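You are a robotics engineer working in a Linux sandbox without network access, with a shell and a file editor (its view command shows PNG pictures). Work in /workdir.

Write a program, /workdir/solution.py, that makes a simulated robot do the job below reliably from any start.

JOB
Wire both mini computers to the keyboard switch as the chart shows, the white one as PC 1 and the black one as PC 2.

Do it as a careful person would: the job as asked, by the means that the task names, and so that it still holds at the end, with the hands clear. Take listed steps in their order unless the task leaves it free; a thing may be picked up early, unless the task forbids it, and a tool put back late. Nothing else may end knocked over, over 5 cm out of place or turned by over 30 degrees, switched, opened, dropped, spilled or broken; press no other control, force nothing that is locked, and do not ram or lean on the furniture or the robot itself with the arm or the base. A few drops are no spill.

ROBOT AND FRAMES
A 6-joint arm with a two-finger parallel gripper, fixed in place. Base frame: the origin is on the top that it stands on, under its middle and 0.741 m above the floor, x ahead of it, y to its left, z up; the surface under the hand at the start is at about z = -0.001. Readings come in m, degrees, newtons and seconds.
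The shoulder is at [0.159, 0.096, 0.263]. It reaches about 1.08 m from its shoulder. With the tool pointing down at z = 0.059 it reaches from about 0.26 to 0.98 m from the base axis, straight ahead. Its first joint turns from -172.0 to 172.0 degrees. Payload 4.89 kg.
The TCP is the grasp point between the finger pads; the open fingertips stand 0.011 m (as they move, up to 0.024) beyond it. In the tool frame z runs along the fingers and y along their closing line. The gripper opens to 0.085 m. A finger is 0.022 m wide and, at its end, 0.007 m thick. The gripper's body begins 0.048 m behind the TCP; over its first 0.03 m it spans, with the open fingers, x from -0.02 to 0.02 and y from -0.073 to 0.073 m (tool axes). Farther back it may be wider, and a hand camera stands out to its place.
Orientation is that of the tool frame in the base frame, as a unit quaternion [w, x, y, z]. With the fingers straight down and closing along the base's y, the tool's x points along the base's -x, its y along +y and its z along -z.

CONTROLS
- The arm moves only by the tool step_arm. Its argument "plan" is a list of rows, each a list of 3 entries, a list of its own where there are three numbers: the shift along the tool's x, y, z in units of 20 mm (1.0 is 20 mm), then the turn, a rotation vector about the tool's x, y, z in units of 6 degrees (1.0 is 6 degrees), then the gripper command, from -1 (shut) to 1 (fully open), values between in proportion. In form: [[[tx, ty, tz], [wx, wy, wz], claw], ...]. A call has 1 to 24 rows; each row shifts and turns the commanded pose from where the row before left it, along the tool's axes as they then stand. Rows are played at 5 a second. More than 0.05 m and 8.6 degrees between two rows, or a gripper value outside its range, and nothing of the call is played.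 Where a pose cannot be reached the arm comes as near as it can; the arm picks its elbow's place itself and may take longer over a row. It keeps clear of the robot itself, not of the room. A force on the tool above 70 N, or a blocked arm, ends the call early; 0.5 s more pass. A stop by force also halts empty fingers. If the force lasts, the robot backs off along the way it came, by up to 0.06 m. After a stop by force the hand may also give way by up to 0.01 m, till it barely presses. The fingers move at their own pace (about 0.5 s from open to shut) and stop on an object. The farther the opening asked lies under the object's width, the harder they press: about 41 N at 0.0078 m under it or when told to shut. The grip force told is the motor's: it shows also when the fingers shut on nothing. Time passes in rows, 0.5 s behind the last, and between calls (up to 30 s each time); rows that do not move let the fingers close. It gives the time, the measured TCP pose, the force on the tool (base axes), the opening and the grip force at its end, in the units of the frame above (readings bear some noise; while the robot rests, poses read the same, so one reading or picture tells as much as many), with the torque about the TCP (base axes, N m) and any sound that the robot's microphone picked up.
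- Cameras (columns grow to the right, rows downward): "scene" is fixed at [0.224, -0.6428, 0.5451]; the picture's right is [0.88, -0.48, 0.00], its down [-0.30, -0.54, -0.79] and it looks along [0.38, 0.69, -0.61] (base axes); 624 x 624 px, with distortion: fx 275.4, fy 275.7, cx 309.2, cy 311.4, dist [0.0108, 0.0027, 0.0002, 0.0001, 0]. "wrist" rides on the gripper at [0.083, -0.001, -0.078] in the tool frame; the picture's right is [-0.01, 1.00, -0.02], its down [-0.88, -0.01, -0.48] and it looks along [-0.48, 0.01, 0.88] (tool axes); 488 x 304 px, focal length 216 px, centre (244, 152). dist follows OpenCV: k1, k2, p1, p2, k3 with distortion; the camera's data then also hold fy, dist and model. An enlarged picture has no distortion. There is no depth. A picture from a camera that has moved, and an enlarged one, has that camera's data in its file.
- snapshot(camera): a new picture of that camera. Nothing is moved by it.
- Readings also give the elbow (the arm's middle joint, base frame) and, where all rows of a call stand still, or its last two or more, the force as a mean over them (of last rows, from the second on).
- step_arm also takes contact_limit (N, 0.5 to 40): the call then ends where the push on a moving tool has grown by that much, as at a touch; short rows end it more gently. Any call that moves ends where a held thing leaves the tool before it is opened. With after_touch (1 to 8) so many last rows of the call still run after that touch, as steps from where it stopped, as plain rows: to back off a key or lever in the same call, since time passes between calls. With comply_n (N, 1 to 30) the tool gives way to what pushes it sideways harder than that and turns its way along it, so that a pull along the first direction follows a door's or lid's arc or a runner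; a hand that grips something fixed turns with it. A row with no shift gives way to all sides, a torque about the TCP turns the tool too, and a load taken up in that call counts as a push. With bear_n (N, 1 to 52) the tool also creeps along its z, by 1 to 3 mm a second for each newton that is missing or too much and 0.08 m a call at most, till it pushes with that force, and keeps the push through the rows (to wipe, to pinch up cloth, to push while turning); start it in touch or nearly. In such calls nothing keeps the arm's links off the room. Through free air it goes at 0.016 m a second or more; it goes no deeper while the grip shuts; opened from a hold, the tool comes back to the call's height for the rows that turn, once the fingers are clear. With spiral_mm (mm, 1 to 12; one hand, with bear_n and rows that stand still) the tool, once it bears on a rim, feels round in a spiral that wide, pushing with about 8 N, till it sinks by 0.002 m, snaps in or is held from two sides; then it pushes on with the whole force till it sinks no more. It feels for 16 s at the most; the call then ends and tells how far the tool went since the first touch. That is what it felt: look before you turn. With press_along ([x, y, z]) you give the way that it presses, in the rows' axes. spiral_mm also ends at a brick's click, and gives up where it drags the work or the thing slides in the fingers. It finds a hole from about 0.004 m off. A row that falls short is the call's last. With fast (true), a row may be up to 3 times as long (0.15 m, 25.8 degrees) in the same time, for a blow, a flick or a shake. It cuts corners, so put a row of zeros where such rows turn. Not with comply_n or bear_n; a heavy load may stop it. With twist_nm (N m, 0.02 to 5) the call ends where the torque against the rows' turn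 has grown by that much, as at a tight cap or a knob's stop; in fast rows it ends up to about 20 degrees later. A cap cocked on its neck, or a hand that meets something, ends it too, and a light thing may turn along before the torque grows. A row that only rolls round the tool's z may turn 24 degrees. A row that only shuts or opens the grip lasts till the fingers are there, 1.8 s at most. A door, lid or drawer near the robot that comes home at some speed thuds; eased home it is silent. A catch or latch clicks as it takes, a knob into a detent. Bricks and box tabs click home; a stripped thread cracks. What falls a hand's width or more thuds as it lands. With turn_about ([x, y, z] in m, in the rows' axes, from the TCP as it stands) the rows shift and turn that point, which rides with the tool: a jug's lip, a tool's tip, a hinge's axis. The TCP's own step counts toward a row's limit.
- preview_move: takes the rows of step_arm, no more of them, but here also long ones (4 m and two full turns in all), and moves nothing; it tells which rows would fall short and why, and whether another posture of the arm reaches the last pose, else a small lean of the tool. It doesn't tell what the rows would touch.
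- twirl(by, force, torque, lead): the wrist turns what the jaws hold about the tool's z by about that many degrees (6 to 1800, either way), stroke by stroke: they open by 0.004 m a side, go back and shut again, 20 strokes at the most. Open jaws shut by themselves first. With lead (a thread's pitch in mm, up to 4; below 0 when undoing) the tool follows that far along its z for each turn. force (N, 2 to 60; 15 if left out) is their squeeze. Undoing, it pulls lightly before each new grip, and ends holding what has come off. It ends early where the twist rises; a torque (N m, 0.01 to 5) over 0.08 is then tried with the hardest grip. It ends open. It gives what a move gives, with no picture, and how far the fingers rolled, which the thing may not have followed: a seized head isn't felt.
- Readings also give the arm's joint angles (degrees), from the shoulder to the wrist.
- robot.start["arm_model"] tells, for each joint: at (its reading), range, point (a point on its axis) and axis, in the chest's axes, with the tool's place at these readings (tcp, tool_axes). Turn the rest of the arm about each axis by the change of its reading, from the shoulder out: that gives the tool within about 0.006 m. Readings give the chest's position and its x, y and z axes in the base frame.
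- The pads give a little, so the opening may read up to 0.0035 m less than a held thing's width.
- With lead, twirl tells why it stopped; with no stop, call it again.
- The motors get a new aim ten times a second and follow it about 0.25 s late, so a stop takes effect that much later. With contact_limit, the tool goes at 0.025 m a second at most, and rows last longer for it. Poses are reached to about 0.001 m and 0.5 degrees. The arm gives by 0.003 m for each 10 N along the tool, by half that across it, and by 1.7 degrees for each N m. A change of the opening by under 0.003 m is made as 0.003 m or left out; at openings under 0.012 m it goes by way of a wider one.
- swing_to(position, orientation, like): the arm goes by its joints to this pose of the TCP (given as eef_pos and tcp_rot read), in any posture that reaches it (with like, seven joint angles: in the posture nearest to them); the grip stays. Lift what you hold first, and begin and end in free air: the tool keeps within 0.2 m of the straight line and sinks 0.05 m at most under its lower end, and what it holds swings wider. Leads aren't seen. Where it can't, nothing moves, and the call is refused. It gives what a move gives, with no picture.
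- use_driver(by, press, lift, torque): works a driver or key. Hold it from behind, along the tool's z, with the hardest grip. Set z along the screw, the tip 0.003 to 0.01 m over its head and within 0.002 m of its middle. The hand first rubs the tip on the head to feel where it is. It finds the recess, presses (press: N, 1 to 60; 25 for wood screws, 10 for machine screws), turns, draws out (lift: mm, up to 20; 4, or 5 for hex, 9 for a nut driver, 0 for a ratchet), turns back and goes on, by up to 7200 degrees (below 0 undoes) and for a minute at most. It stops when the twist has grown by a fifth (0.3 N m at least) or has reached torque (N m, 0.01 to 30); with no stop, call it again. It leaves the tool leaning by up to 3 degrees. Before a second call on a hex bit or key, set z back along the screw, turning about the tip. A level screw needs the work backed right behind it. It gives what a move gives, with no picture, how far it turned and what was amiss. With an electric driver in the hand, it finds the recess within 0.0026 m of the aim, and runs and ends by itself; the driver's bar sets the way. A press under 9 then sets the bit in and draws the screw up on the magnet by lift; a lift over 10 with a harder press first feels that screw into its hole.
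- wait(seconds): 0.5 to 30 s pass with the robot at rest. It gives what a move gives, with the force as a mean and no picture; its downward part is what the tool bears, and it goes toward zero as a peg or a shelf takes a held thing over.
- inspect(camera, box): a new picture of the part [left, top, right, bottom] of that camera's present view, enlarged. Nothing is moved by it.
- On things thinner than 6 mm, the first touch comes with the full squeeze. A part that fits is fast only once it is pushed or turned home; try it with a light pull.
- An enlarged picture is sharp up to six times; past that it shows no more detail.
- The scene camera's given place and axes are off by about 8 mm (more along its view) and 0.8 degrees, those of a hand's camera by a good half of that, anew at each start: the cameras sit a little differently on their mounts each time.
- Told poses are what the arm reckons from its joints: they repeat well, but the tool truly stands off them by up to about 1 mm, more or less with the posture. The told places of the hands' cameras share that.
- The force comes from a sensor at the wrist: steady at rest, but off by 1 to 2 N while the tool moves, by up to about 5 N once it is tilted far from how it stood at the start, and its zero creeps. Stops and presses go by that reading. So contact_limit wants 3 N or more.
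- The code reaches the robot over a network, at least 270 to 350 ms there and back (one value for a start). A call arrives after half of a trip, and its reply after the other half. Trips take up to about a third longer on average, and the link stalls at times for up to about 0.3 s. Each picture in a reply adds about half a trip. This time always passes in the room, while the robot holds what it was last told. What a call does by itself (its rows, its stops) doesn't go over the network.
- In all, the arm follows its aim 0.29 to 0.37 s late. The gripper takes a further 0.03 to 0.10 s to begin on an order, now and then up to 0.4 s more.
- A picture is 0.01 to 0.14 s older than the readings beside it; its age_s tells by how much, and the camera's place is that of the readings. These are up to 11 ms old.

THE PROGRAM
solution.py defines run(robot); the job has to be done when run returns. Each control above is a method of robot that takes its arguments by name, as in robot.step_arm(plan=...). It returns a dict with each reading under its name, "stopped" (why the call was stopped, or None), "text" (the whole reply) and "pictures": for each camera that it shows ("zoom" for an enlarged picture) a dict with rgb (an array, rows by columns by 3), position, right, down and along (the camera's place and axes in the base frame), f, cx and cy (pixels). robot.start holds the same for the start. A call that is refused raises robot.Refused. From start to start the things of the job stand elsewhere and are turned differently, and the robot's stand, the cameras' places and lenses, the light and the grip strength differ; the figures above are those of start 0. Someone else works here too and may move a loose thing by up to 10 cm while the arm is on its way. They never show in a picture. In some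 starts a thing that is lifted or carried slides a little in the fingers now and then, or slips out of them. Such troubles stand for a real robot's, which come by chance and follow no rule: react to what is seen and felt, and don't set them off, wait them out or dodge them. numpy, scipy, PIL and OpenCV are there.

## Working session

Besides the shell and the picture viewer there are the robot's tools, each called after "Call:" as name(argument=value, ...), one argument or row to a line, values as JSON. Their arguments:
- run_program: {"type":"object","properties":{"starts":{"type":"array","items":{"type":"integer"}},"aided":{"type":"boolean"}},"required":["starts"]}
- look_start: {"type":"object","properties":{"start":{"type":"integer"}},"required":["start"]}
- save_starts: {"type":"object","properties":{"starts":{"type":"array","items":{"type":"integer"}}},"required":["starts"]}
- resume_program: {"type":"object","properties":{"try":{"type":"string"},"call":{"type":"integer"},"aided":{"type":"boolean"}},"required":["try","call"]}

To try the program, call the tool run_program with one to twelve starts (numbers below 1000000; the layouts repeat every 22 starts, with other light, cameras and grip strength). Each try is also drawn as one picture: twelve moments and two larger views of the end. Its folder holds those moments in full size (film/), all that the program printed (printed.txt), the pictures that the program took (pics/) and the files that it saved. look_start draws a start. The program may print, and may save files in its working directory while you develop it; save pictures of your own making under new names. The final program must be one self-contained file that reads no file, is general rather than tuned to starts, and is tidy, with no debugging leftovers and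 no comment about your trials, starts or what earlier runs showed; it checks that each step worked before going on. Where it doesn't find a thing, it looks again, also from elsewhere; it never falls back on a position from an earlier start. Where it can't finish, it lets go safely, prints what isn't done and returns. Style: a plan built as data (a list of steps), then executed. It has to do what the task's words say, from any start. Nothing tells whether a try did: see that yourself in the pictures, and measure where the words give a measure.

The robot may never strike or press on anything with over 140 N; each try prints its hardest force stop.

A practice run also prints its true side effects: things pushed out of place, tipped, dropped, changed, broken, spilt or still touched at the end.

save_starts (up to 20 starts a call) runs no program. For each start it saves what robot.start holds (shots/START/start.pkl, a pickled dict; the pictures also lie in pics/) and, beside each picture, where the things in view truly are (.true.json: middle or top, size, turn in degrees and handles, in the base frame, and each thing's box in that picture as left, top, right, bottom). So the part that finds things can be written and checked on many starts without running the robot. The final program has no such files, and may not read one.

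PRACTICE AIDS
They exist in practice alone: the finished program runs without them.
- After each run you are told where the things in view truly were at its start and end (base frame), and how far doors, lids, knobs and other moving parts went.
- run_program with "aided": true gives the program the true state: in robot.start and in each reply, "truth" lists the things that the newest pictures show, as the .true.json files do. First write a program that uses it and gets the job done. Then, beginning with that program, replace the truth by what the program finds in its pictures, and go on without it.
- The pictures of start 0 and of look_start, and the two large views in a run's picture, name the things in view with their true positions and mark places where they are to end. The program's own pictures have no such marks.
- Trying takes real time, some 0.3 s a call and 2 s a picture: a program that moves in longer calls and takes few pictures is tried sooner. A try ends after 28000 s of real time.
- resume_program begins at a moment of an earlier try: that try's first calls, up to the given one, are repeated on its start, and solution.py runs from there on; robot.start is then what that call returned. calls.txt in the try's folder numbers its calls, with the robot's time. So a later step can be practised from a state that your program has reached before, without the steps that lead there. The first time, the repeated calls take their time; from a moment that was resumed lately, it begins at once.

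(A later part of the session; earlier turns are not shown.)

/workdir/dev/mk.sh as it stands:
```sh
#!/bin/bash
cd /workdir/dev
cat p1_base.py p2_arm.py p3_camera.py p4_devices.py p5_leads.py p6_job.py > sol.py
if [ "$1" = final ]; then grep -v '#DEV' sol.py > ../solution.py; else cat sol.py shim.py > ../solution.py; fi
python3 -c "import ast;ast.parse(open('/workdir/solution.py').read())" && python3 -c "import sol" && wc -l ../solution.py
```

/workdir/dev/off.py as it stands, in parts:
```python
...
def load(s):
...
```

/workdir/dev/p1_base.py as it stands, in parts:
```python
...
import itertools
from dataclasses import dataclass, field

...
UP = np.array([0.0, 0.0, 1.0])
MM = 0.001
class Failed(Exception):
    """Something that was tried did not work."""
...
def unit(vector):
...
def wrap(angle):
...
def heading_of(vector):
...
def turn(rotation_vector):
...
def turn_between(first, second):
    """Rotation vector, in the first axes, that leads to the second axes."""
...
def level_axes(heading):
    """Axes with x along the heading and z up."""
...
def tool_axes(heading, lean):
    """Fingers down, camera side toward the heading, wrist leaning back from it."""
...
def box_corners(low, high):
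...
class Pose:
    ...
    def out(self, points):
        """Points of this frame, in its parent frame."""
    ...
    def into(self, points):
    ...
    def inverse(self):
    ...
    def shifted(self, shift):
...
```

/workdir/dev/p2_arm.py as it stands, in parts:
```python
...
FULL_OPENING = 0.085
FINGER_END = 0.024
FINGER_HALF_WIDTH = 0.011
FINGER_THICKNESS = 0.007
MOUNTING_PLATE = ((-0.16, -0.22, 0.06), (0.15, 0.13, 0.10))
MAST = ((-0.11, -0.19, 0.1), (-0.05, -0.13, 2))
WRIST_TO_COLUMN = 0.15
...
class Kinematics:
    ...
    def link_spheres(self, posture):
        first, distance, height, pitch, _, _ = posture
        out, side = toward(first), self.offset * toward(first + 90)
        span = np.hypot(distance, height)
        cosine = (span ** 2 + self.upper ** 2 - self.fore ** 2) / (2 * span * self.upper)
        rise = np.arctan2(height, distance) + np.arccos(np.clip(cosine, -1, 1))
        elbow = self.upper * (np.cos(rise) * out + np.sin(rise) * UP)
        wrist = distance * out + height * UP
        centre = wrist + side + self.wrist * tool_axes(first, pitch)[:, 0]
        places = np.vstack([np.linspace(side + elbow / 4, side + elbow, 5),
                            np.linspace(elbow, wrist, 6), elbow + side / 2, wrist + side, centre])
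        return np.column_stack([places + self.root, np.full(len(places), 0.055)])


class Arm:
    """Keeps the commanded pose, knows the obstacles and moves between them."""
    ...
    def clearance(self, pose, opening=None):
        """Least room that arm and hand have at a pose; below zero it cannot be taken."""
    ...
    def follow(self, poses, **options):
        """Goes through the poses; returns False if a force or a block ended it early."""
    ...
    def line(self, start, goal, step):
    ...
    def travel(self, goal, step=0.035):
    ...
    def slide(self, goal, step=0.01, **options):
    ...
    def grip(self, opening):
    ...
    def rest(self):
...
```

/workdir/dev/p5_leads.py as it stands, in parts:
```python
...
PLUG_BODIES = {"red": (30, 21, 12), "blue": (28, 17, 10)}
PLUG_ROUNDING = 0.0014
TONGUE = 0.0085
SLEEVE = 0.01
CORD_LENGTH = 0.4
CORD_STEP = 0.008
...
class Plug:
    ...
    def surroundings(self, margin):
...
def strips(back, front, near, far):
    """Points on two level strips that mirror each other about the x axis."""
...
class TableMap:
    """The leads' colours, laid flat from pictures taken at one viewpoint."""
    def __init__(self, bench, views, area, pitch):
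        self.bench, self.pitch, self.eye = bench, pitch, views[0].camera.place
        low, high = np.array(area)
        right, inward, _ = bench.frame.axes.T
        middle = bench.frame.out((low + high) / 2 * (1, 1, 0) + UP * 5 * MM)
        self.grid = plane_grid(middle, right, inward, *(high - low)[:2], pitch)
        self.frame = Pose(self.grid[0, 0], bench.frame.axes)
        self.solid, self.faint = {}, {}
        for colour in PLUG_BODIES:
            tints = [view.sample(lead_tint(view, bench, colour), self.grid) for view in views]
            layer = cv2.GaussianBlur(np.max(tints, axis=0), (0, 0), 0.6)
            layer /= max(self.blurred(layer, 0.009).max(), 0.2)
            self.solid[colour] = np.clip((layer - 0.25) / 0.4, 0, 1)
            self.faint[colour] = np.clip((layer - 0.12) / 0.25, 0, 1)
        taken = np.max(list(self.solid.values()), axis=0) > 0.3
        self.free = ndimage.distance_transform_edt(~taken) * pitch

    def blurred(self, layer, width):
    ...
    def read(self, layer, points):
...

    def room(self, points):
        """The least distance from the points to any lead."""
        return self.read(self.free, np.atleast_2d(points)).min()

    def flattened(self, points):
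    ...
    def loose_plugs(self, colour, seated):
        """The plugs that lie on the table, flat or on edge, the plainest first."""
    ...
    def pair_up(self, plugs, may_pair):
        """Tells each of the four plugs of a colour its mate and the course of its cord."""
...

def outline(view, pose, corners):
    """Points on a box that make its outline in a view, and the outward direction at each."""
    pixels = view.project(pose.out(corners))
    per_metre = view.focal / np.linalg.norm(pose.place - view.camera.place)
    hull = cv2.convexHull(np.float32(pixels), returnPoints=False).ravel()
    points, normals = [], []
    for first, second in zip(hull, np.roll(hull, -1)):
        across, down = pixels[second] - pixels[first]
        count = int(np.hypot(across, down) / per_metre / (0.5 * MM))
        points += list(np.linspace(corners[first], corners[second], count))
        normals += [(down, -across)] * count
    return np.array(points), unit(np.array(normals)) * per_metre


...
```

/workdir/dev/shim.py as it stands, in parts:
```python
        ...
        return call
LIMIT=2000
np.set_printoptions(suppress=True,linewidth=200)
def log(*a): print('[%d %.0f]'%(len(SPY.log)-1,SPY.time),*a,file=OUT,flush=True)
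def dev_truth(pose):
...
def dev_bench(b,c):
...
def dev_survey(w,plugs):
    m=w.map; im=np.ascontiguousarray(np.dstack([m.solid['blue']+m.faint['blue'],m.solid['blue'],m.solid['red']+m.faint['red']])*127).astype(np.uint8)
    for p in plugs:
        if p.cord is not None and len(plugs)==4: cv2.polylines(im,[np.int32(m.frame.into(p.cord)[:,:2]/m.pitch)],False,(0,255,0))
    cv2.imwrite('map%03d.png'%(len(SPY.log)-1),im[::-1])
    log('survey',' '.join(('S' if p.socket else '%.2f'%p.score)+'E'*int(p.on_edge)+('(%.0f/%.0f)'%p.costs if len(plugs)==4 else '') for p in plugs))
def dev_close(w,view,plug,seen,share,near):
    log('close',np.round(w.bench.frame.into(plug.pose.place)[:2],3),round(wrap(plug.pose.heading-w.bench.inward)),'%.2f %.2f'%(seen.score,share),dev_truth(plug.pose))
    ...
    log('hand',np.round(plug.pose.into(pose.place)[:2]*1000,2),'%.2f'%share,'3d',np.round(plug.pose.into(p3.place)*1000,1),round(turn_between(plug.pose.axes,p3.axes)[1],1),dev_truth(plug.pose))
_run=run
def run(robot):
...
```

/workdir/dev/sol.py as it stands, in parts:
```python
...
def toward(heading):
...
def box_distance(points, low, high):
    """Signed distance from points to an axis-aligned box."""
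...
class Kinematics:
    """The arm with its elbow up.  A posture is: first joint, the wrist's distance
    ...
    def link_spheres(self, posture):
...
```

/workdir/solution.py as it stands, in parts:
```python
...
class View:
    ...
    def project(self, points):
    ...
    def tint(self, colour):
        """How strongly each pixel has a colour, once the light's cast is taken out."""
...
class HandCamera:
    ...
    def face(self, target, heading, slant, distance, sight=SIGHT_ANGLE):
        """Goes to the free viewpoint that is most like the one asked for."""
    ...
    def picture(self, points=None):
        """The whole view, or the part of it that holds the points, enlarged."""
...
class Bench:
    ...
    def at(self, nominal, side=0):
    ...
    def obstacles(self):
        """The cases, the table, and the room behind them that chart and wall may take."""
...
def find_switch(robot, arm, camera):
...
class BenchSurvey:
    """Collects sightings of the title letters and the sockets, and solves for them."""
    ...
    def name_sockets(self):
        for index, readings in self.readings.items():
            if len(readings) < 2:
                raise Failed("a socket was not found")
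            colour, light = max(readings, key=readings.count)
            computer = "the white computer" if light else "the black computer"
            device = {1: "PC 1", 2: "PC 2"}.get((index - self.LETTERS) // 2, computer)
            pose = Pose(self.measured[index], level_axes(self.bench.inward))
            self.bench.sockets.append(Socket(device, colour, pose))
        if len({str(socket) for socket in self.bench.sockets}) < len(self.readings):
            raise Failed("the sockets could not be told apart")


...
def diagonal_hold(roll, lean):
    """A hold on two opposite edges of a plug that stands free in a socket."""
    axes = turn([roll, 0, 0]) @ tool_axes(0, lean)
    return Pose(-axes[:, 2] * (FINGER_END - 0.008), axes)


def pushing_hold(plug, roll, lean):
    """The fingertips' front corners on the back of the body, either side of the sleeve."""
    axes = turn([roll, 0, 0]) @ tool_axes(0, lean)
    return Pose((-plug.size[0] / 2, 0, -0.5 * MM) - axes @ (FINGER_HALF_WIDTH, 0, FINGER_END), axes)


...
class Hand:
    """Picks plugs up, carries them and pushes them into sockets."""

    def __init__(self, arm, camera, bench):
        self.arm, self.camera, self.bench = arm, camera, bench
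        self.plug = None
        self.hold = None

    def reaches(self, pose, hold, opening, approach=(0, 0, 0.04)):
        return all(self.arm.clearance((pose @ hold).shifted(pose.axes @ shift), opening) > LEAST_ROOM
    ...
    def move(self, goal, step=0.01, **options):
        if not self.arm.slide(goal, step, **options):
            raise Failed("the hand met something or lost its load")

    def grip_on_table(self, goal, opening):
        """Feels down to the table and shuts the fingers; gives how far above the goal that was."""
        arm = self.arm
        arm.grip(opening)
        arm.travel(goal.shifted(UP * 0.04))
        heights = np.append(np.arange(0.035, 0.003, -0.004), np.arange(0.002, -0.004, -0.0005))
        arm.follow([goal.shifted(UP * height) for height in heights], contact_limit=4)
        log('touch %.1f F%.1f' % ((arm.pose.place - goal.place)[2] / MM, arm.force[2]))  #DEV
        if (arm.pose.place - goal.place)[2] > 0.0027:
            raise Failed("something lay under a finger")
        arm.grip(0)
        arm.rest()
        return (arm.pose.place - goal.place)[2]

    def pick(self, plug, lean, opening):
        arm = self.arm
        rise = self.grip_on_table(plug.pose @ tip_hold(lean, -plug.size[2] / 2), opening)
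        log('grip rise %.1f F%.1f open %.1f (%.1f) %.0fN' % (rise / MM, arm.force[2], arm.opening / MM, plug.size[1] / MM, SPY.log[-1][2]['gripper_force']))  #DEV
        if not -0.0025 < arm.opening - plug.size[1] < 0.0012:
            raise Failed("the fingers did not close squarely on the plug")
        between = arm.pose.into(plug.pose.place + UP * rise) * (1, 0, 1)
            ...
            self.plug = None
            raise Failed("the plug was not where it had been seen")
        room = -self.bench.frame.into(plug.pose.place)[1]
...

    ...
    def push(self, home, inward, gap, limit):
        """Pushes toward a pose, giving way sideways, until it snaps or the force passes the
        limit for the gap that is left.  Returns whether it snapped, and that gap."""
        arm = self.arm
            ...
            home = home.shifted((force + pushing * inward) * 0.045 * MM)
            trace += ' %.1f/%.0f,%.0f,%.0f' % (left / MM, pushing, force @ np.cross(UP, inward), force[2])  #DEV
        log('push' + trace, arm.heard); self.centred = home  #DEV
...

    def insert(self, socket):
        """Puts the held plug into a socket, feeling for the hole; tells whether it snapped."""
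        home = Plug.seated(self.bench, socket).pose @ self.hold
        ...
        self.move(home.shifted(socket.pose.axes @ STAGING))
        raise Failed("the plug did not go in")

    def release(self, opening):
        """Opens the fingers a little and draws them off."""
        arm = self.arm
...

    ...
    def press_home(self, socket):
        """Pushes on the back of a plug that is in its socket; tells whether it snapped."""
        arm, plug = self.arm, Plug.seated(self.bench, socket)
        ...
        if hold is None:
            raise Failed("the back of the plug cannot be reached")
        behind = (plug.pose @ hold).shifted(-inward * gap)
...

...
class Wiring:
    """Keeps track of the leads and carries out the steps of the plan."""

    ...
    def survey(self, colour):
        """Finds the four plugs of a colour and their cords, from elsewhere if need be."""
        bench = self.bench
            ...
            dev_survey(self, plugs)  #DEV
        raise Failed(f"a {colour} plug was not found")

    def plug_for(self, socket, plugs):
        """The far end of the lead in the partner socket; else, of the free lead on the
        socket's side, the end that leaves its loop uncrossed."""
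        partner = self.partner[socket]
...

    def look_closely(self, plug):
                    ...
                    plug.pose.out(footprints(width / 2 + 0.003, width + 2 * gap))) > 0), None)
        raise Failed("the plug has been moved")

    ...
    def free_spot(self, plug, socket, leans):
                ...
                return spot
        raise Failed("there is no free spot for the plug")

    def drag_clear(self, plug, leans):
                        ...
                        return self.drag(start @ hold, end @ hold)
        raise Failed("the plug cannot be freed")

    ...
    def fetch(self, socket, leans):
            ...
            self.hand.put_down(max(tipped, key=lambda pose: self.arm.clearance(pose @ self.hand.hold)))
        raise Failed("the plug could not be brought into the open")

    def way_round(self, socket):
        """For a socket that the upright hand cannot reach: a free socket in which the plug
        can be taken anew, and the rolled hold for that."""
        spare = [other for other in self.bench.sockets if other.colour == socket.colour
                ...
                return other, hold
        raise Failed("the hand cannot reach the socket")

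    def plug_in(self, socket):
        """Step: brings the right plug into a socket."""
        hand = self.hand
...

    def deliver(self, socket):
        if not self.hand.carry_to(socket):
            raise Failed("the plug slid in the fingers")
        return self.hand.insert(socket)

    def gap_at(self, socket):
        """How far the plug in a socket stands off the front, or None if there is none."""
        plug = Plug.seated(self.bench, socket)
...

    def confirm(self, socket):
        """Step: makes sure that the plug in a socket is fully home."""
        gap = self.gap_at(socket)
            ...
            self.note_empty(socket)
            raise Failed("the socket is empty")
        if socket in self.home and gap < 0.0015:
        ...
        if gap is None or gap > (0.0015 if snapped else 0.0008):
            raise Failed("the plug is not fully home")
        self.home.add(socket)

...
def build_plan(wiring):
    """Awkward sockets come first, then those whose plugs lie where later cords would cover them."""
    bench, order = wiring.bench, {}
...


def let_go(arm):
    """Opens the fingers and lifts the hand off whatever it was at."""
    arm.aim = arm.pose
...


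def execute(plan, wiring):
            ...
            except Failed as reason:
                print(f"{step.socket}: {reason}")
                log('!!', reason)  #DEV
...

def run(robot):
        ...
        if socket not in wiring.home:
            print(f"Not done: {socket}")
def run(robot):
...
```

```bash
cd /workdir; cat runs/013_start*/out.txt
```

```text
[60 83] bench [ 0.4162  0.2972 -0.0015] 45.02 0.9271 [ 2.53 -2.98  1.62 -0.06 -0.08 -0.2 ]
[60 83] 0.9271 [ 2.53 -2.98  1.62 -0.06 -0.08 -0.2 ] 
 [[-235.09 -235.01   -0.18   -0.11   -0.04    0.08  234.9   234.97]
 [   0.6     0.69    0.1     0.07    0.1     0.08    0.69    0.69]
 [  -0.1    -0.12   -0.12   -0.15   -0.2    -0.23   -0.17   -0.23]]
[60 83] 0.9271 [ 2.54 -2.99  1.62 -0.07 -0.08 -0.2 ] 
 [[-235.09 -235.01   -0.18   -0.11   -0.04    0.08  234.9   234.97]
 [   0.6     0.69    0.09    0.07    0.1     0.08    0.69    0.69]
 [  -0.1    -0.11   -0.12   -0.14   -0.2    -0.23   -0.17   -0.23]]
[60 83] 0.925 [ 2.11 -3.    2.12 -0.06  0.02 -0.24] 
 [[-235.09 -235.03   -0.16   -0.09   -0.03    0.1   234.89  234.95]
 [   0.64    0.74    0.15    0.08    0.06   -0.      0.61    0.64]
 [  -0.11   -0.09   -0.21   -0.17   -0.14   -0.1    -0.17   -0.21]]
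[14 0] 10  0.123:44 0.123:44
[28 0] 25  0.123:-5 0.123:-0
[42 0] 40  0.241:-13 0.251:-14
[56 0] 55  0.258:-2 0.271:-2
[70 0] 70  0.261:-10 0.271:-13
[84 0] 85  0.291:4 0.308:4
[98 0] 100  0.328:8 0.345:6
[112 0] 115  0.372:18 0.392:19
[174 122] bench [ 0.2172  0.4355 -0.0053] 82.99 0.9859 [-3.52  4.03  2.82 -0.36  0.05 -0.13]
[174 122] 0.9859 [-3.52  4.03  2.82 -0.36  0.05 -0.13] 
 [[-234.99 -234.9    -0.06    0.03    0.1     0.2   235.06  235.01]
 [   0.14    0.22    0.07    0.01   -0.02   -0.05   -0.23   -0.28]
 [  -0.07   -0.06   -0.14   -0.12   -0.12   -0.12    0.32    0.35]]
[174 122] 0.9858 [-3.53  4.06  2.8  -0.36  0.05 -0.13] 
 [[-234.99 -234.9    -0.07    0.02    0.09    0.2   235.06  235.01]
 [   0.14    0.22    0.06    0.01   -0.02   -0.06   -0.23   -0.28]
 [  -0.08   -0.07   -0.14   -0.12   -0.12   -0.12    0.31    0.34]]
[174 122] 0.9841 [-2.99  4.08  3.3  -0.34 -0.08 -0.14] 
 [[-235.   -234.94   -0.11   -0.03    0.01    0.09  235.06  234.95]
 [   0.27    0.34   -0.01   -0.03   -0.01   -0.01   -0.43   -0.49]
 [  -0.03   -0.03   -0.03   -0.06   -0.13   -0.17    0.36    0.39]]
```

```bash
cd /workdir/dev; python3 - <<'E'
from off import *
import sol
l=pickle.load(open('../runs/013_start8/log.pkl','rb'))
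class R: start=l[0][2]
k=Kinematics(R.start)
data=[(40,.241,.251),(55,.258,.271),(70,.261,.271),(85,.291,.308),(100,.328,.345),(115,.372,.392)]
def cl(v):
    o=[]
    for f,*ds in data:
        for d,(h,p) in zip(ds,((0.3,0),(0.45,10))):
            s=k.link_spheres([f,d,h,p,0,60]); e=s[5,:3]; side=k.offset*toward(f+90)
            pts=np.linspace(e-side*v[0],e+side*1.0,7)
            o.append(box_distance(pts,(v[1]-0.06,v[2]-0.06,0),(v[1],v[2],2)).min()-0.055)
    return np.array(o)*1000
r=optimize.least_squares(cl,[0.2,-0.05,-0.13]); print(r.x,r.fun); print(cl([0.2,-0.05,-0.135]))
E
```

```text
[ 0.0918 -0.0868 -0.1182] [ -3.4799  -4.0804   7.6709   7.714   -7.7541 -10.8638  -7.6836  -7.1004   0.9378  -0.5079  11.8188  12.0332]
[-20.9821 -21.5811   1.2163   1.2587  -5.9914  -9.2095   6.4381   7.0195  13.0806  11.3607  23.7768  24.0614]
```

```bash
cd /workdir/dev; python3 - <<'E'
s=open('p2_arm.py').read()
s=s.replace("MAST = ((-0.11, -0.19, 0.1), (-0.05, -0.13, 2))","MAST = ((-0.13, -0.19, 0.1), (-0.05, -0.115, 2))")
s=s.replace('''np.linspace(elbow, wrist, 6), elbow + side / 2, wrist + side, centre])''','''np.linspace(elbow, wrist, 6), wrist + side, centre,
                            np.linspace(elbow - side / 10, elbow + 1.15 * side, 4)])''')
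open('p2_arm.py','w').write(s)

s=open('p5_leads.py').read()
s=s.replace('''        taken = np.max(list(self.solid.values()), axis=0) > 0.3
        self.free = ndimage.distance_transform_edt(~taken) * pitch
''','''        self.taken = np.float32(np.max(list(self.solid.values()), axis=0) > 0.3)
        disc = cv2.getStructuringElement(cv2.MORPH_ELLIPSE, (round(0.011 / pitch),) * 2)
        self.bulky = cv2.morphologyEx(self.taken, cv2.MORPH_OPEN, disc)
''')
s=s.replace('''    def room(self, points):
        """The least distance from the points to any lead."""
        return self.read(self.free, np.atleast_2d(points)).min()
''','''    def room_for(self, plug):
        """A layer of distances to the leads, but for the plug and the cord that moves with it."""
        taken = self.taken.copy()
        for points, width in ((plug.surroundings(0), 0.016), (plug.cord[:12], 0.009)):
            cells = np.int32(np.round(self.frame.into(points)[:, :2] / self.pitch))
            cv2.polylines(taken, [cells], False, 0, round(width / self.pitch))
        return ndimage.distance_transform_edt(taken == 0) * self.pitch
''')
old=s[s.index('def outline('):]
new='''def find_outline(view, tint, pose, corners, reach):
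    """Points on a box that make its outline in a view.  With each: the outward step in pixels
    per metre, and the pixel near it at which the tint ends (NaN where it does not)."""
    pixels = view.project(pose.out(corners))
    per_metre = view.focal / np.linalg.norm(pose.place - view.camera.place)
    hull = cv2.convexHull(np.float32(pixels), returnPoints=False).ravel()
    points, normals = [], []
    for first, second in zip(hull, np.roll(hull, -1)):
        across, down = pixels[second] - pixels[first]
        count = int(np.hypot(across, down) / per_metre / (0.5 * MM))
        points += list(np.linspace(corners[first], corners[second], count))
        normals += [(down, -across)] * count
    points, normals = np.array(points), unit(np.array(normals)) * per_metre
    steps = PLUG_ROUNDING + np.arange(-reach - 0.6, reach + 0.6, 0.1) * MM
    lines = view.project(pose.out(points))[:, None] + steps[:, None] * normals[:, None]
    profiles = ndimage.map_coordinates(tint, lines.T[::-1], order=1, mode="nearest").T
    falls = profiles[:, :-8] + profiles[:, 2:-6] - profiles[:, 6:-2] - profiles[:, 8:]
    edges = lines[np.arange(len(lines)), falls.argmax(1) + 4]
    edges[falls.max(1) < max(0.4 * np.median(profiles.max(1)), 0.06)] = np.nan
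    return points, normals, edges


def fit_plug(views, plug, freedom, back_only=False):
    """Fits a plug's outline to views by the chosen ones of its x, y, z, roll, pitch and yaw.

    Returns the pose and the share of the outline that lies on an edge of the plug's colour."""
    tints = [cv2.GaussianBlur(view.tint(plug.colour), (0, 0), 1.0) for view in views]
    corners = box_corners(PLUG_ROUNDING - plug.size / 2, plug.size / 2 - PLUG_ROUNDING)
    pose = plug.pose

    def moved(values):
        change = values @ np.eye(6)[list(freedom)]
        return pose @ Pose(change[:3] * MM, turn(change[3:]))

    def misses(values):
        parts = []
        for view, (points, normals, edges) in zip(views, outlines):
            offsets = np.sum((edges - view.project(moved(values).out(points))) * normals, axis=1)
            beside_sleeve = (points[:, 0] <= corners[0, 0]) & (np.abs(points[:, 1]) > 4 * MM)
            parts.append((offsets / np.sum(normals ** 2, axis=1))[beside_sleeve | (not back_only)])
        return (np.concatenate(parts) - PLUG_ROUNDING) / MM

    for reach in (7, 4, 2, 1.2):
        outlines = [find_outline(*pair, pose, corners, reach) for pair in zip(views, tints)]
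        fit = optimize.least_squares(lambda values: np.append(np.nan_to_num(misses(values)), 0.05 * values),
                                     np.zeros(len(freedom)), loss="cauchy", f_scale=reach / 6)
        share = np.mean(np.abs(misses(fit.x)) < 0.8)
        pose = moved(fit.x)
    return pose, share


'''
s=s.replace(old,new)
open('p5_leads.py','w').write(s)
E
cat > p6_job.py <<'E'
# -------------------------------------------------------------------- hand
# A hold is the tool's pose in the frame of the plug that it takes.

LEANS = (12, 18, 24, 28, 32, 36, 40, 45, 50)
LEAST_ROOM = 0.003
STAGING = (-0.07, 0, 0.02)
AIM_OFFSETS = ((0, 0), (0, 1.4), (0, -1.4), (1.8, 0), (-1.8, 0), (0, 2.8), (0, -2.8))
ENTERED = 0.0048
PROBING_FORCE = 16
GRIPPED_FORCE = 22
HOME_FORCE = 55


def tip_pose(frame, lean, opening, level):
    """The tool with its pads about a frame's origin and its lowest corner at a level."""
    axes = tool_axes(0, lean)
    pose = frame @ Pose((0.008 * axes[0, 2] - MM, 0, 0) - axes[:, 2] * FINGER_END, axes)
    half = np.array([FINGER_HALF_WIDTH, opening / 2 + FINGER_THICKNESS, 0])
    return pose.shifted(UP * (level - pose.out(box_corners(-half, half) + UP * FINGER_END)[:, 2].min()))


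def plain_hold(plug, lean):
    """The hold on a plug that was taken as it lay flat on the table."""
    return tip_pose(Pose(np.zeros(3), np.eye(3)), lean, plug.size[1], -plug.size[2] / 2)


def diagonal_hold(plug, side, lean):
    """A hold on two opposite edges of a plug that stands free in a socket."""
    axes = turn([side * (heading_of(plug.size[1:]) - 2), 0, 0]) @ tool_axes(0, lean)
    return Pose(-axes[:, 2] * (FINGER_END - 0.008), axes)


def pushing_hold(plug, roll, lean):
    """The fingertips' front corners on the back of the body, either side of the sleeve."""
    axes = turn([roll, 0, 0]) @ tool_axes(0, lean)
    back = (-plug.size[0] / 2, 0, -0.5 * MM)
    return Pose(back - axes @ (FINGER_HALF_WIDTH, 0, FINGER_END), axes)


class Hand:
    """Picks plugs up, carries them and pushes them into sockets."""

    def __init__(self, arm, camera, bench):
        self.arm, self.camera, self.bench = arm, camera, bench
        self.plug = None
        self.hold = None

    def reaches(self, pose, opening, approach=UP * 0.04):
        return all(self.arm.clearance(pose.shifted(shift), opening) > LEAST_ROOM
                   for shift in (0, approach))

    def reaches_socket(self, socket, hold):
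        home = Plug.seated(self.bench, socket)
        return all(self.reaches(home.pose @ hold, home.size[1] + 0.009, home.pose.axes @ approach)
                   for approach in (STAGING, (-0.015, 0, 0), (-0.01, 0, 0.025)))

    def holds_for(self, socket):
        """The plain holds with which a plug can go into a socket, the most upright first."""
        holds = (plain_hold(Plug.seated(self.bench, socket), lean) for lean in LEANS)
        return [hold for hold in holds if self.reaches_socket(socket, hold)]

    def move(self, goal, step=0.01, **options):
        if not self.arm.slide(goal, step, **options):
            raise Failed("the hand met something or lost its load")

    def grip_at(self, goal, opening, to_table):
        """Comes down on a pose and shuts the fingers.  If they are to reach the table, they
        feel for it first; gives how much higher than expected it is."""
        arm, rise = self.arm, 0
        arm.grip(opening)
        arm.travel(goal.shifted(UP * 0.04))
        heights = np.append(np.arange(35, 3, -4), np.arange(2, -4 if to_table else -0.1, -0.5)) * MM
        arm.follow([goal.shifted(UP * height) for height in heights], contact_limit=4)
        log('touch %.1f F%.1f' % ((arm.pose.place - goal.place)[2] / MM, arm.force[2]))  #DEV
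        if (arm.pose.place - goal.place)[2] > 0.0025:
            raise Failed("something lay under a finger")
        if to_table:
            rise = (arm.pose.place - goal.place)[2] + FINGER_ADVANCE
            arm.slide(goal.shifted(UP * (rise + 0.7 * MM)))
        arm.grip(0)
        return rise

    def pick(self, plug, goal, opening):
        """Takes a plug by its body and lifts it."""
        arm = self.arm
        rise = self.grip_at(goal, opening, to_table=True)
        arm.rest()
        log('grip rise %.1f F%.1f open %.1f (%.1f) %.0fN' % (rise / MM, arm.force[2], arm.opening / MM, plug.size[1] / MM, SPY.log[-1][2]['gripper_force']))  #DEV
        if not -0.0025 < arm.opening - plug.size[1] < 0.0012:
            raise Failed("the fingers did not close squarely on the plug")
        between = arm.pose.into(plug.pose.place + UP * rise) * (1, 0, 1)
        self.plug, self.hold = plug, Pose(between, goal.axes.T @ plug.pose.axes).inverse()
        if abs(self.look_in_hand() or 0) > 0.003:
            self.plug = None
            raise Failed("the plug was not where it had been seen")
        depth = -self.bench.frame.into(plug.pose.place)[1]
        away = -toward(self.bench.inward) * np.clip(0.05 - depth, 0, 0.015)
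        self.move(arm.aim.shifted(UP * 0.05 + away))

    def look_in_hand(self):
        """Corrects the hold from a picture; gives by how much, or None if the plug is hidden."""
        plug = replace(self.plug, pose=self.arm.pose @ self.hold.inverse())
        view = self.camera.picture(plug.surroundings(0.012))
        pose, share = fit_plug([view], plug, (0,), back_only=True)
        dev_hand(self, view, plug, pose, share)  #DEV
        if share < 0.6:
            return None
        self.hold = pose.inverse() @ self.arm.pose
        return plug.pose.into(pose.place)[0]

    def carry_to(self, socket):
        """Brings the held plug before a socket and checks that it sits as it was taken."""
        home = Plug.seated(self.bench, socket).pose
        self.arm.travel((home @ self.hold).shifted(home.axes @ STAGING), 0.02)
        self.arm.rest()
        shift = self.look_in_hand()
        if shift is None or abs(shift) > 0.001:
            raise Failed("the plug slid in the fingers")

    def push(self, home, inward, gap, limit):
        """Pushes toward a pose, giving way sideways, until it snaps or the force passes the
        limit for the gap that is left.  Returns whether it snapped, and that gap."""
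        arm = self.arm
        arm.rest()
        arm.heard.clear()
        free, pushing, left = arm.force, 0, gap
        trace = ''  #DEV
        while not arm.snapped() and pushing < limit(left) and left > -0.004 and gap > -0.03:
            gap -= 2 * MM
            goal = home.shifted(-inward * gap)
            if not arm.follow(arm.line(arm.aim, goal, 0.0011) + [goal] * 2):
                break
            force = arm.force - free
            pushing, left = -force @ inward, (home.place - arm.pose.place) @ inward
            home = home.shifted((force + pushing * inward) * 0.045 * MM)
            trace += ' %.1f/%.0f,%.0f,%.0f' % (left / MM, pushing, force @ np.cross(UP, inward), force[2])  #DEV
        log('push' + trace, arm.heard); self.centred = home  #DEV
        arm.slide(home.shifted(-inward * left), 0.003)
        return arm.snapped(), left

    def insert(self, socket):
        """Puts the held plug into a socket, feeling for the hole; tells whether it snapped."""
        self.carry_to(socket)
        home = Plug.seated(self.bench, socket).pose @ self.hold
        inward, gap = socket.pose.axes[:, 0], TONGUE + 0.002
        self.move(home.shifted(-inward * 0.02), 0.008)
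        for offset in AIM_OFFSETS:
            aim = home.shifted(socket.pose.axes @ (0, *offset) * MM)
            self.move(aim.shifted(-inward * gap), 0.003)
            snapped, left = self.push(aim, inward, gap,
                                      lambda left: PROBING_FORCE if left > ENTERED else GRIPPED_FORCE)
            log('  centred', np.round((self.centred.place - home.place) @ socket.pose.axes / MM, 1)[1:])  #DEV
            if snapped or left < ENTERED:
                self.release(self.arm.opening + 0.009)
                return snapped
            self.move(self.arm.aim.shifted(-inward * (gap + 0.004 - left)), 0.002)
        self.move(home.shifted(socket.pose.axes @ STAGING))
        raise Failed("the plug did not go in")

    def release(self, opening):
        """Opens the fingers a little and draws them off."""
        arm = self.arm
        arm.grip(opening)
        self.plug = None
        arm.slide(arm.aim.shifted(unit(UP - arm.aim.axes[:, 2]) * 0.03), 0.008)

    def take_from(self, socket, hold):
        """Draws the plug out of a socket with a new hold."""
        arm, plug = self.arm, Plug.seated(self.bench, socket)
        goal = plug.pose @ hold
        arm.grip(plug.size[1] + 0.014)
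        arm.travel(goal.shifted(-goal.axes[:, 2] * 0.03))
        self.move(goal, 0.005, contact_limit=8)
        arm.grip(0)
        self.plug, self.hold = plug, plug.pose.inverse() @ arm.pose
        self.move(goal.shifted(plug.pose.axes @ (-0.022, 0, 0)), 0.0015)
        self.move(goal.shifted(plug.pose.axes @ STAGING))
        arm.rest()
        self.look_in_hand()

    def press_home(self, socket):
        """Pushes on the back of a plug that is in its socket; tells whether it snapped."""
        arm, plug = self.arm, Plug.seated(self.bench, socket)
        inward, gap = socket.pose.axes[:, 0], TONGUE + 0.001
        holds = (pushing_hold(plug, roll, lean)
                 for roll in (0, 10, -10, 20, -20, 30, -30) for lean in (25, 32, 40, 50))
        hold = next((hold for hold in holds if self.reaches_socket(socket, hold)), None)
        if hold is None:
            raise Failed("the back of the plug cannot be reached")
        behind = (plug.pose @ hold).shifted(-inward * gap)
        arm.grip(0.02)
        arm.travel(behind.shifted(UP * 0.025))
        self.move(behind, 0.005, contact_limit=8)
        arm.grip(0.009)
        snapped, _ = self.push(plug.pose @ hold, inward, gap, lambda left: HOME_FORCE)
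        arm.slide(arm.aim.shifted(-inward * 0.004), 0.002)
        self.release(0.02)
        return snapped

    def put_down(self, goal):
        self.arm.travel(goal.shifted(UP * 0.03), 0.015)
        self.arm.slide(goal, 0.004, contact_limit=4)
        self.release(self.arm.opening + 0.012)


# ------------------------------------------------------------------ wiring

CONNECTIONS = ({"the white computer", "PC 1"}, {"the black computer", "PC 2"})
LEAD_AREA = ((-0.5, -0.38, 0), (0.55, 0.04, 0))
WORK_AREA = ((-0.32, -0.26, -1), (0.42, -0.06, 1))
OVERVIEWS = ((0.02, 0, 0.55), (-0.1, 15, 0.55), (0.15, -12, 0.55), (0.02, 25, 0.6))
FINGER_GAPS = (0.006, 0.004, 0.0025)
OVER_CORDS = 0.005
SLACK = 0.06


def footprints(width, opening):
    """The ground that the fingers cover as they close on a thing."""
    return strips(-0.012, 0.012, width / 2 + 0.003, opening / 2 + FINGER_THICKNESS + MM)


class Wiring:
    """Keeps track of the leads and carries out the steps of the plan."""

    def __init__(self, arm, camera, bench):
        self.arm, self.camera, self.bench = arm, camera, bench
        self.hand = Hand(arm, camera, bench)
        self.partner = {a: b for a, b in itertools.permutations(bench.sockets, 2)
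                        if a.colour == b.colour and {a.device, b.device} in CONNECTIONS}
        self.seated = {}
        self.home = set()
        self.overview = None
        self.closeup = None
        self.fumbles = 0

    def note_seated(self, socket):
        plug = self.seated[socket] = Plug.seated(self.bench, socket)
        self.arm.obstacles[socket] = (plug.pose, -plug.size / 2 - (SLEEVE, 0, 0), plug.size / 2)

    def note_empty(self, socket):
        self.seated.pop(socket, None)
        self.arm.obstacles.pop(socket, None)
        self.home.discard(socket)

    def may_pair(self, plug, mate):
        if plug.socket and (mate.socket or self.partner[plug.socket] in self.seated):
            return self.partner[plug.socket] is mate.socket
        return True

    def survey(self, colour):
        """Finds the four plugs of a colour and their cords, from elsewhere if need be."""
        bench = self.bench
        seated = [plug for plug in self.seated.values() if plug.colour == colour]
        halves = [box_corners((left, -0.35, 0), (right, 0.02, 0))
                  for left, right in ((LEAD_AREA[0][0], 0.05), (0, LEAD_AREA[1][0]))]
        for along, slant, distance in OVERVIEWS:
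            self.camera.face(bench.frame.out((along, -0.16, 0)), bench.inward, slant, distance)
            self.arm.grip(FULL_OPENING)
            views = [self.camera.picture(bench.frame.out(half)) for half in halves]
            self.overview = TableMap(bench, views, LEAD_AREA, 1.5 * MM)
            plugs = (seated + self.overview.loose_plugs(colour, seated))[:4]
            if len(plugs) == 4:
                self.overview.pair_up(plugs, self.may_pair)
                dev_survey(self, plugs)  #DEV
                return plugs
            dev_survey(self, plugs)  #DEV
        raise Failed(f"a {colour} plug was not found")

    def plug_for(self, socket, plugs):
        """The far end of the lead in the partner socket; else, of the free lead on the
        socket's side, the end that leaves its loop uncrossed."""
        partner = self.partner[socket]
        if partner in self.seated:
            return self.seated[partner].mate
        right = self.bench.frame.axes[:, 0]
        side = self.bench.frame.into(socket.pose.place)[0]
        plug = max((plug for plug in plugs if not plug.socket and not plug.mate.socket),
                   key=lambda plug: side * (plug.pose.place + plug.mate.pose.place) @ right)
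        anticlockwise = np.cross(plug.cord, np.roll(plug.cord, -1, axis=0))[:, 2].sum() > 0
        on_left = (partner.pose.place - socket.pose.place) @ right > 0
        return plug if anticlockwise == on_left else plug.mate

    def look_closely(self, plug):
        """Measures a loose plug's place and tilt, from beside it and from above."""
        bench, camera, place = self.bench, self.camera, plug.pose.place
        heading = bench.inward + np.clip(wrap(plug.pose.heading - bench.inward), -60, 60)
        right, inward, _ = bench.frame.axes.T
        aside = toward(heading + 90) * 0.13
        aside *= np.sign(aside @ (right * np.sign(0.2 - bench.frame.into(place)[0]) - 8 * inward))
        views = []
        for shift in (aside, 0):
            camera.face(place + shift, heading, 0, 0.2, sight=24)
            views.append(camera.picture(plug.surroundings(0.03)))
        middle = bench.frame.into(place)
        self.closeup = TableMap(bench, views[1:], (middle - 0.06, middle + 0.06), MM)
        seated = [other for other in self.seated.values() if other.colour == plug.colour]
        seen = next((seen for seen in self.closeup.loose_plugs(plug.colour, seated)
                     if np.linalg.norm(seen.pose.place - place) < 0.014), None)
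        if seen is None:
            raise Failed("the plug has been moved")
        plug.size = seen.size
        plug.pose, _ = fit_plug(views[1:], seen, (0, 1, 5))
        tilted, share = fit_plug(views, plug, range(6))
        dev_close(self, plug, seen, tilted, share)  #DEV
        if share > 0.6 and (tilted.axes[2, 2] < np.cos(np.radians(2))
                            or tilted.place[2] > plug.pose.place[2] + 1.5 * MM):
            plug.pose = tilted

    def openings(self, frame, width, layer, table_map):
        """The openings, widest first, at which the fingers fit beside a thing."""
        return [width + 2 * gap for gap in FINGER_GAPS
                if table_map.read(layer, frame.out(footprints(width, width + 2 * gap))).max() < 0.9]

    def grasp_for(self, plug, socket):
        """Tool pose and opening that take a plug as it lies so that it can go into a socket."""
        if plug.pose.axes[2, 2] < np.cos(np.radians(18)):
            return None
        for opening in self.openings(plug.pose, plug.size[1], self.closeup.taken, self.closeup):
            for lean in LEANS:
                goal = tip_pose(plug.pose, lean, opening, self.bench.table)
                if self.hand.reaches(goal, opening) and (
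                        plug.on_edge or self.hand.reaches_socket(socket, plug.pose.inverse() @ goal)):
                    log('lean', lean, 'gap %.1f' % ((opening - plug.size[1]) * 500))  #DEV
                    return goal, opening
        return None

    def suits(self, spot, plug, socket):
        """Whether a plug could lie at a pose and be taken from there to a socket."""
        return (box_distance(self.bench.frame.into(spot.place), *WORK_AREA) < 0
                and not (plug.mate.socket
                         and np.linalg.norm(spot.place - plug.mate.tail) > CORD_LENGTH - SLACK)
                and any(self.hand.reaches((spot @ hold).shifted(-UP * 2 * MM), 0.04)
                        for hold in self.hand.holds_for(socket)))

    def free_spots(self, plug, socket):
        """Poses on the open table for a plug, the roomiest and nearest first."""
        room, spots = self.overview.room_for(plug), []
        for back, aside in itertools.product(np.arange(0.07, 0.25, 0.015), np.arange(-0.3, 0.3, 0.015)):
            place = np.append(socket.pose.out((-back, aside, 0))[:2], self.bench.table + plug.size[2] / 2)
            spot = Pose(place, socket.pose.axes)
            body, *cord = self.overview.read(room, spot.out([(-0.02 * i, 0, 0) for i in range(5)]))
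            way = np.linalg.norm(place - plug.pose.place) + np.linalg.norm(place - socket.pose.place)
            spots.append((0.05 * way - min(body, 0.035) - 0.5 * min(*cord, 0.012), spot))
        spots.sort(key=lambda pair: pair[0])
        return (spot for _, spot in spots if self.suits(spot, plug, socket))

    def set_aside(self, plug, socket, hold):
        """Lays the held plug flat on the open table; one that is on edge is tipped over."""
        rolls, lift = ((45, -45), 0.008) if plug.on_edge else ((0,), 0.0015)
        for spot in self.free_spots(plug, socket):
            for roll in rolls:
                goal = spot @ Pose(UP * lift, turn([roll, 0, 0])) @ hold
                if self.hand.reaches(goal, self.arm.opening + 0.012):
                    log('aside', np.round(self.bench.frame.into(spot.place)[:2], 3))  #DEV
                    return self.hand.put_down(goal)
        raise Failed("there is no free spot for the plug")

    def handles(self, plug):
        """Places at which a lead can be gripped to move its plug, from the plug outward.  Each
        is its distance along the lead, its frame, the openings that fit and the fingers' level."""
        table, close = self.bench.table, self.closeup
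        level = Pose(plug.pose.place, level_axes(plug.pose.heading))
        top = level.out(strips(-0.012, 0.012, 0, plug.size[1] / 2 - 0.003))
        if self.fumbles < 3 and close.read(close.solid[plug.colour], top).min() > 0.5:
            yield 0, level, self.openings(level, plug.size[1], close.bulky, close), table + OVER_CORDS
        behind = plug.size[0] / 2 + FINGER_HALF_WIDTH + 0.002
        sleeve = level.shifted(-level.axes[:, 0] * behind)
        if self.fumbles < 4:
            yield behind, sleeve, self.openings(sleeve, 0.008, close.taken, close), table
        for index in range(3 + 3 * max(self.fumbles - 4, 0), int(0.6 * len(plug.cord))):
            frame = Pose(plug.cord[index], level_axes(heading_of(plug.cord[index - 1] - plug.cord[index + 1])))
            yield (behind + index * CORD_STEP, frame,
                   self.openings(frame, 0.009, self.overview.taken, self.overview), table)

    def drag_ends(self, plug, socket, along, frame):
        """Where a point of the cord could be drawn to so that the plug follows into the open."""
        room, ends = self.overview.room_for(plug), []
        leash = (plug.pose.place - frame.place) * (1, 1, 0)
        for swing, way in itertools.product(range(-60, 61, 20), (0.03, 0.05, 0.07, 0.1, 0.13)):
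            axes = level_axes(heading_of(leash) + swing)
            spot = Pose(plug.pose.place - axes[:, 0] * way, axes)
            end = Pose(spot.out((-along, 0, 0)), axes)
            cost = 0.06 * way + 5e-5 * abs(swing) - min(self.overview.read(room, [spot.place])[0], 0.035)
            taut = plug.mate.socket and np.linalg.norm(end.place - plug.mate.tail) > CORD_LENGTH - along - SLACK / 2
            if not taut and self.bench.frame.into(end.place)[1] > LEAD_AREA[0][1]:
                ends.append((cost, spot, end))
        ends.sort(key=lambda option: option[0])
        return (end for _, spot, end in ends if self.suits(spot, plug, socket))

    def free_up(self, plug, socket):
        """Moves a plug that cannot be taken as it lies to the open table."""
        hand, arm = self.hand, self.arm
        for along, frame, openings, level in self.handles(plug):
            for opening, lean, facing in itertools.product(openings, (0, 15), (0, 180)):
                goal = tip_pose(frame @ Pose(np.zeros(3), level_axes(facing)), lean, opening, level)
                if not hand.reaches(goal, opening):
                    continue
                stiff = along < 0.04
                ends = [frame.shifted(-frame.axes[:, 0] * along)] if stiff else self.drag_ends(plug, socket, along, frame)
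                ends = ((end @ frame.inverse() @ goal).shifted(UP * 0.012) for end in ends)
                end = next((end for end in ends if hand.reaches(end, opening)), None)
                if end is None:
                    continue
                log('free up', round(along, 3), lean, facing, np.round(self.bench.frame.into([goal.place, end.place])[:, :2].ravel(), 3))  #DEV
                hand.grip_at(goal, opening, to_table=level <= self.bench.table)
                if arm.opening < MM:
                    raise Failed("the fingers missed the lead")
                hand.move(goal.shifted(UP * 0.012), 0.005)
                hand.move(end, 0.005, contact_limit=7)
                if stiff:
                    hand.move(end.shifted(UP * 0.025))
                    level_pose = Pose(plug.pose.place, level_axes(plug.pose.heading))
                    return self.set_aside(plug, socket, level_pose.inverse() @ goal)
                arm.slide(end.shifted(-UP * 0.009), 0.004, contact_limit=4)
                return hand.release(0.018)
        raise Failed("the plug cannot be freed")

    def fetch(self, socket, first):
        """Ends with the right plug for a socket in the hand, held so that it can go into first."""
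        for _ in range(4):
            plug = self.plug_for(socket, self.survey(socket.colour))
            self.look_closely(plug)
            grasp = self.grasp_for(plug, first) if self.fumbles < 2 else None
            try:
                if grasp is None:
                    self.free_up(plug, first)
                else:
                    self.hand.pick(plug, *grasp)
            except Failed:
                self.fumbles += 1
                raise
            self.fumbles = 0
            if grasp is not None and plug.on_edge:
                self.set_aside(plug, first, self.hand.hold)
            elif grasp is not None:
                return plug
        raise Failed("the plug could not be brought into the open")

    def way_round(self, socket):
        """For a socket that the upright hand cannot reach: a free socket in which the plug
        can be taken anew, and the rolled hold for that."""
        spare = [other for other in self.bench.sockets if other.colour == socket.colour
                 and other not in self.seated and self.hand.holds_for(other)]
        spare.sort(key=lambda other: np.linalg.norm(other.pose.place - socket.pose.place))
        for other, lean, side in itertools.product(spare, LEANS[1:], (1, -1)):
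            hold = diagonal_hold(Plug.seated(self.bench, socket), side, lean)
            if self.hand.reaches_socket(socket, hold) and self.hand.reaches_socket(other, hold):
                return other, hold
        raise Failed("the hand cannot reach the socket")

    def plug_in(self, socket):
        """Step: brings the right plug into a socket."""
        hand = self.hand
        if socket in self.seated:
            return
        first, hold = (socket, None) if hand.holds_for(socket) else self.way_round(socket)
        plug = self.fetch(socket, first)
        try:
            snapped = hand.insert(first)
            if hold is not None:
                hand.take_from(first, hold)
                snapped = hand.insert(socket)
        except Failed:
            if hand.plug is not None and self.arm.opening > MM:
                self.set_aside(plug, first, hand.hold)
            raise
        self.note_seated(socket)
        if snapped:
            self.home.add(socket)

    def gap_at(self, socket):
        """How far the plug in a socket stands off the front, or None if there is none."""
        plug = Plug.seated(self.bench, socket)
        for swing, slant in ((0, 8), (25, 25)):
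            self.camera.face(plug.pose.place, self.bench.inward + swing, slant, 0.19)
            view = self.camera.picture(plug.surroundings(0.015))
            pose, share = fit_plug([view], plug, (0, 1, 5))
            log('gap', np.round(plug.pose.into(pose.place) / MM, 1)[:2], round(share, 2), dev_truth(plug.pose))  #DEV
            if share > 0.5:
                return -plug.pose.into(pose.place)[0]
        return None

    def confirm(self, socket):
        """Step: makes sure that the plug in a socket is fully home."""
        gap = self.gap_at(socket)
        if gap is None:
            self.note_empty(socket)
            raise Failed("the socket is empty")
        if socket in self.home and gap < 0.0015:
            return
        self.note_empty(socket)
        try:
            snapped = self.hand.press_home(socket)
        finally:
            self.note_seated(socket)
        gap = self.gap_at(socket)
        if gap is None or gap > (0.0015 if snapped else 0.0008):
            raise Failed("the plug is not fully home")
        self.home.add(socket)

    def connect(self, socket):
        self.plug_in(socket)
        self.confirm(socket)


# -------------------------------------------------------------------- plan

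TRIES = 4
ROUNDS = 3


@dataclass
class Step:
    action: str
    socket: Socket


def build_plan(wiring):
    """Awkward sockets come first, then those whose plugs lie where later cords would cover them."""
    bench, order = wiring.bench, {}
    for colour in PLUG_BODIES:
        plugs = wiring.survey(colour)
        for socket in bench.sockets:
            if socket.colour == colour:
                depth = -bench.frame.into(wiring.plug_for(socket, plugs).pose.place)[1]
                order[socket] = bool(wiring.hand.holds_for(socket)), depth
    return [Step("connect", socket) for socket in sorted(order, key=order.get)]


def let_go(arm):
    """Opens the fingers and lifts the hand off whatever it was at."""
    arm.slide(arm.pose)
    arm.grip(max(arm.opening + 0.008, 0.02))
    arm.slide(arm.aim.shifted(UP * np.clip(0.13 - arm.aim.place[2], 0, 0.1)), 0.008)


def execute(plan, wiring):
    for step in plan:
        for _ in range(TRIES):
            try:
                log('==', step.action, step.socket)  #DEV
                getattr(wiring, step.action)(step.socket)
                break
            except Failed as reason:
                print(f"{step.socket}: {reason}")
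                log('!!', reason)  #DEV
                let_go(wiring.arm)


def run(robot):
    arm = Arm(robot)
    camera = HandCamera(robot, arm)
    bench = find_switch(robot, arm, camera)
    BenchSurvey(arm, camera, bench).run()
    dev_bench(bench, camera)  #DEV
    wiring = Wiring(arm, camera, bench)
    plan = build_plan(wiring)
    for _ in range(ROUNDS):
        execute([step for step in plan if step.socket not in wiring.home], wiring)
    let_go(arm)
    for socket in bench.sockets:
        if socket not in wiring.home:
            print(f"Not done: {socket}")
    dev_end(wiring)  #DEV
E
sed -i 's/^from dataclasses import dataclass, field/from dataclasses import dataclass, field, replace/' p1_base.py
sed -i 's/^FINGER_END = 0.024/FINGER_END = 0.024\nFINGER_ADVANCE = 0.0006/' p2_arm.py
python3 - <<'E'
s=open('/workdir/dev/shim.py').read()
s=s.replace("m=w.map;","m=w.overview;")
old=s[s.index('def dev_close'):s.index('_run=run')]
new='''def dev_close(w,plug,seen,tilted,share):
    log('close',np.round(w.bench.frame.into(plug.pose.place)[:2],3),round(wrap(plug.pose.heading-w.bench.inward)),'%.2f %.2f'%(seen.score,share),'dz %.1f'%((tilted.place-plug.pose.place)[2]*1000),np.round(turn_between(plug.pose.axes,tilted.axes),1),dev_truth(plug.pose))
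def dev_hand(h,view,plug,pose,share):
    log('hand %.2f %.2f'%(plug.pose.into(pose.place)[0]*1000,share),dev_truth(plug.pose))
def dev_end(w):
    for c in PLUG_BODIES: w.survey(c)
    log('END',len(w.home))
'''
s=s.replace(old,new)
open('/workdir/dev/shim.py','w').write(s)
E
./mk.sh; sed -i 's/^LIMIT=2000/LIMIT=900/' ../solution.py
```

```text
1593 ../solution.py
```

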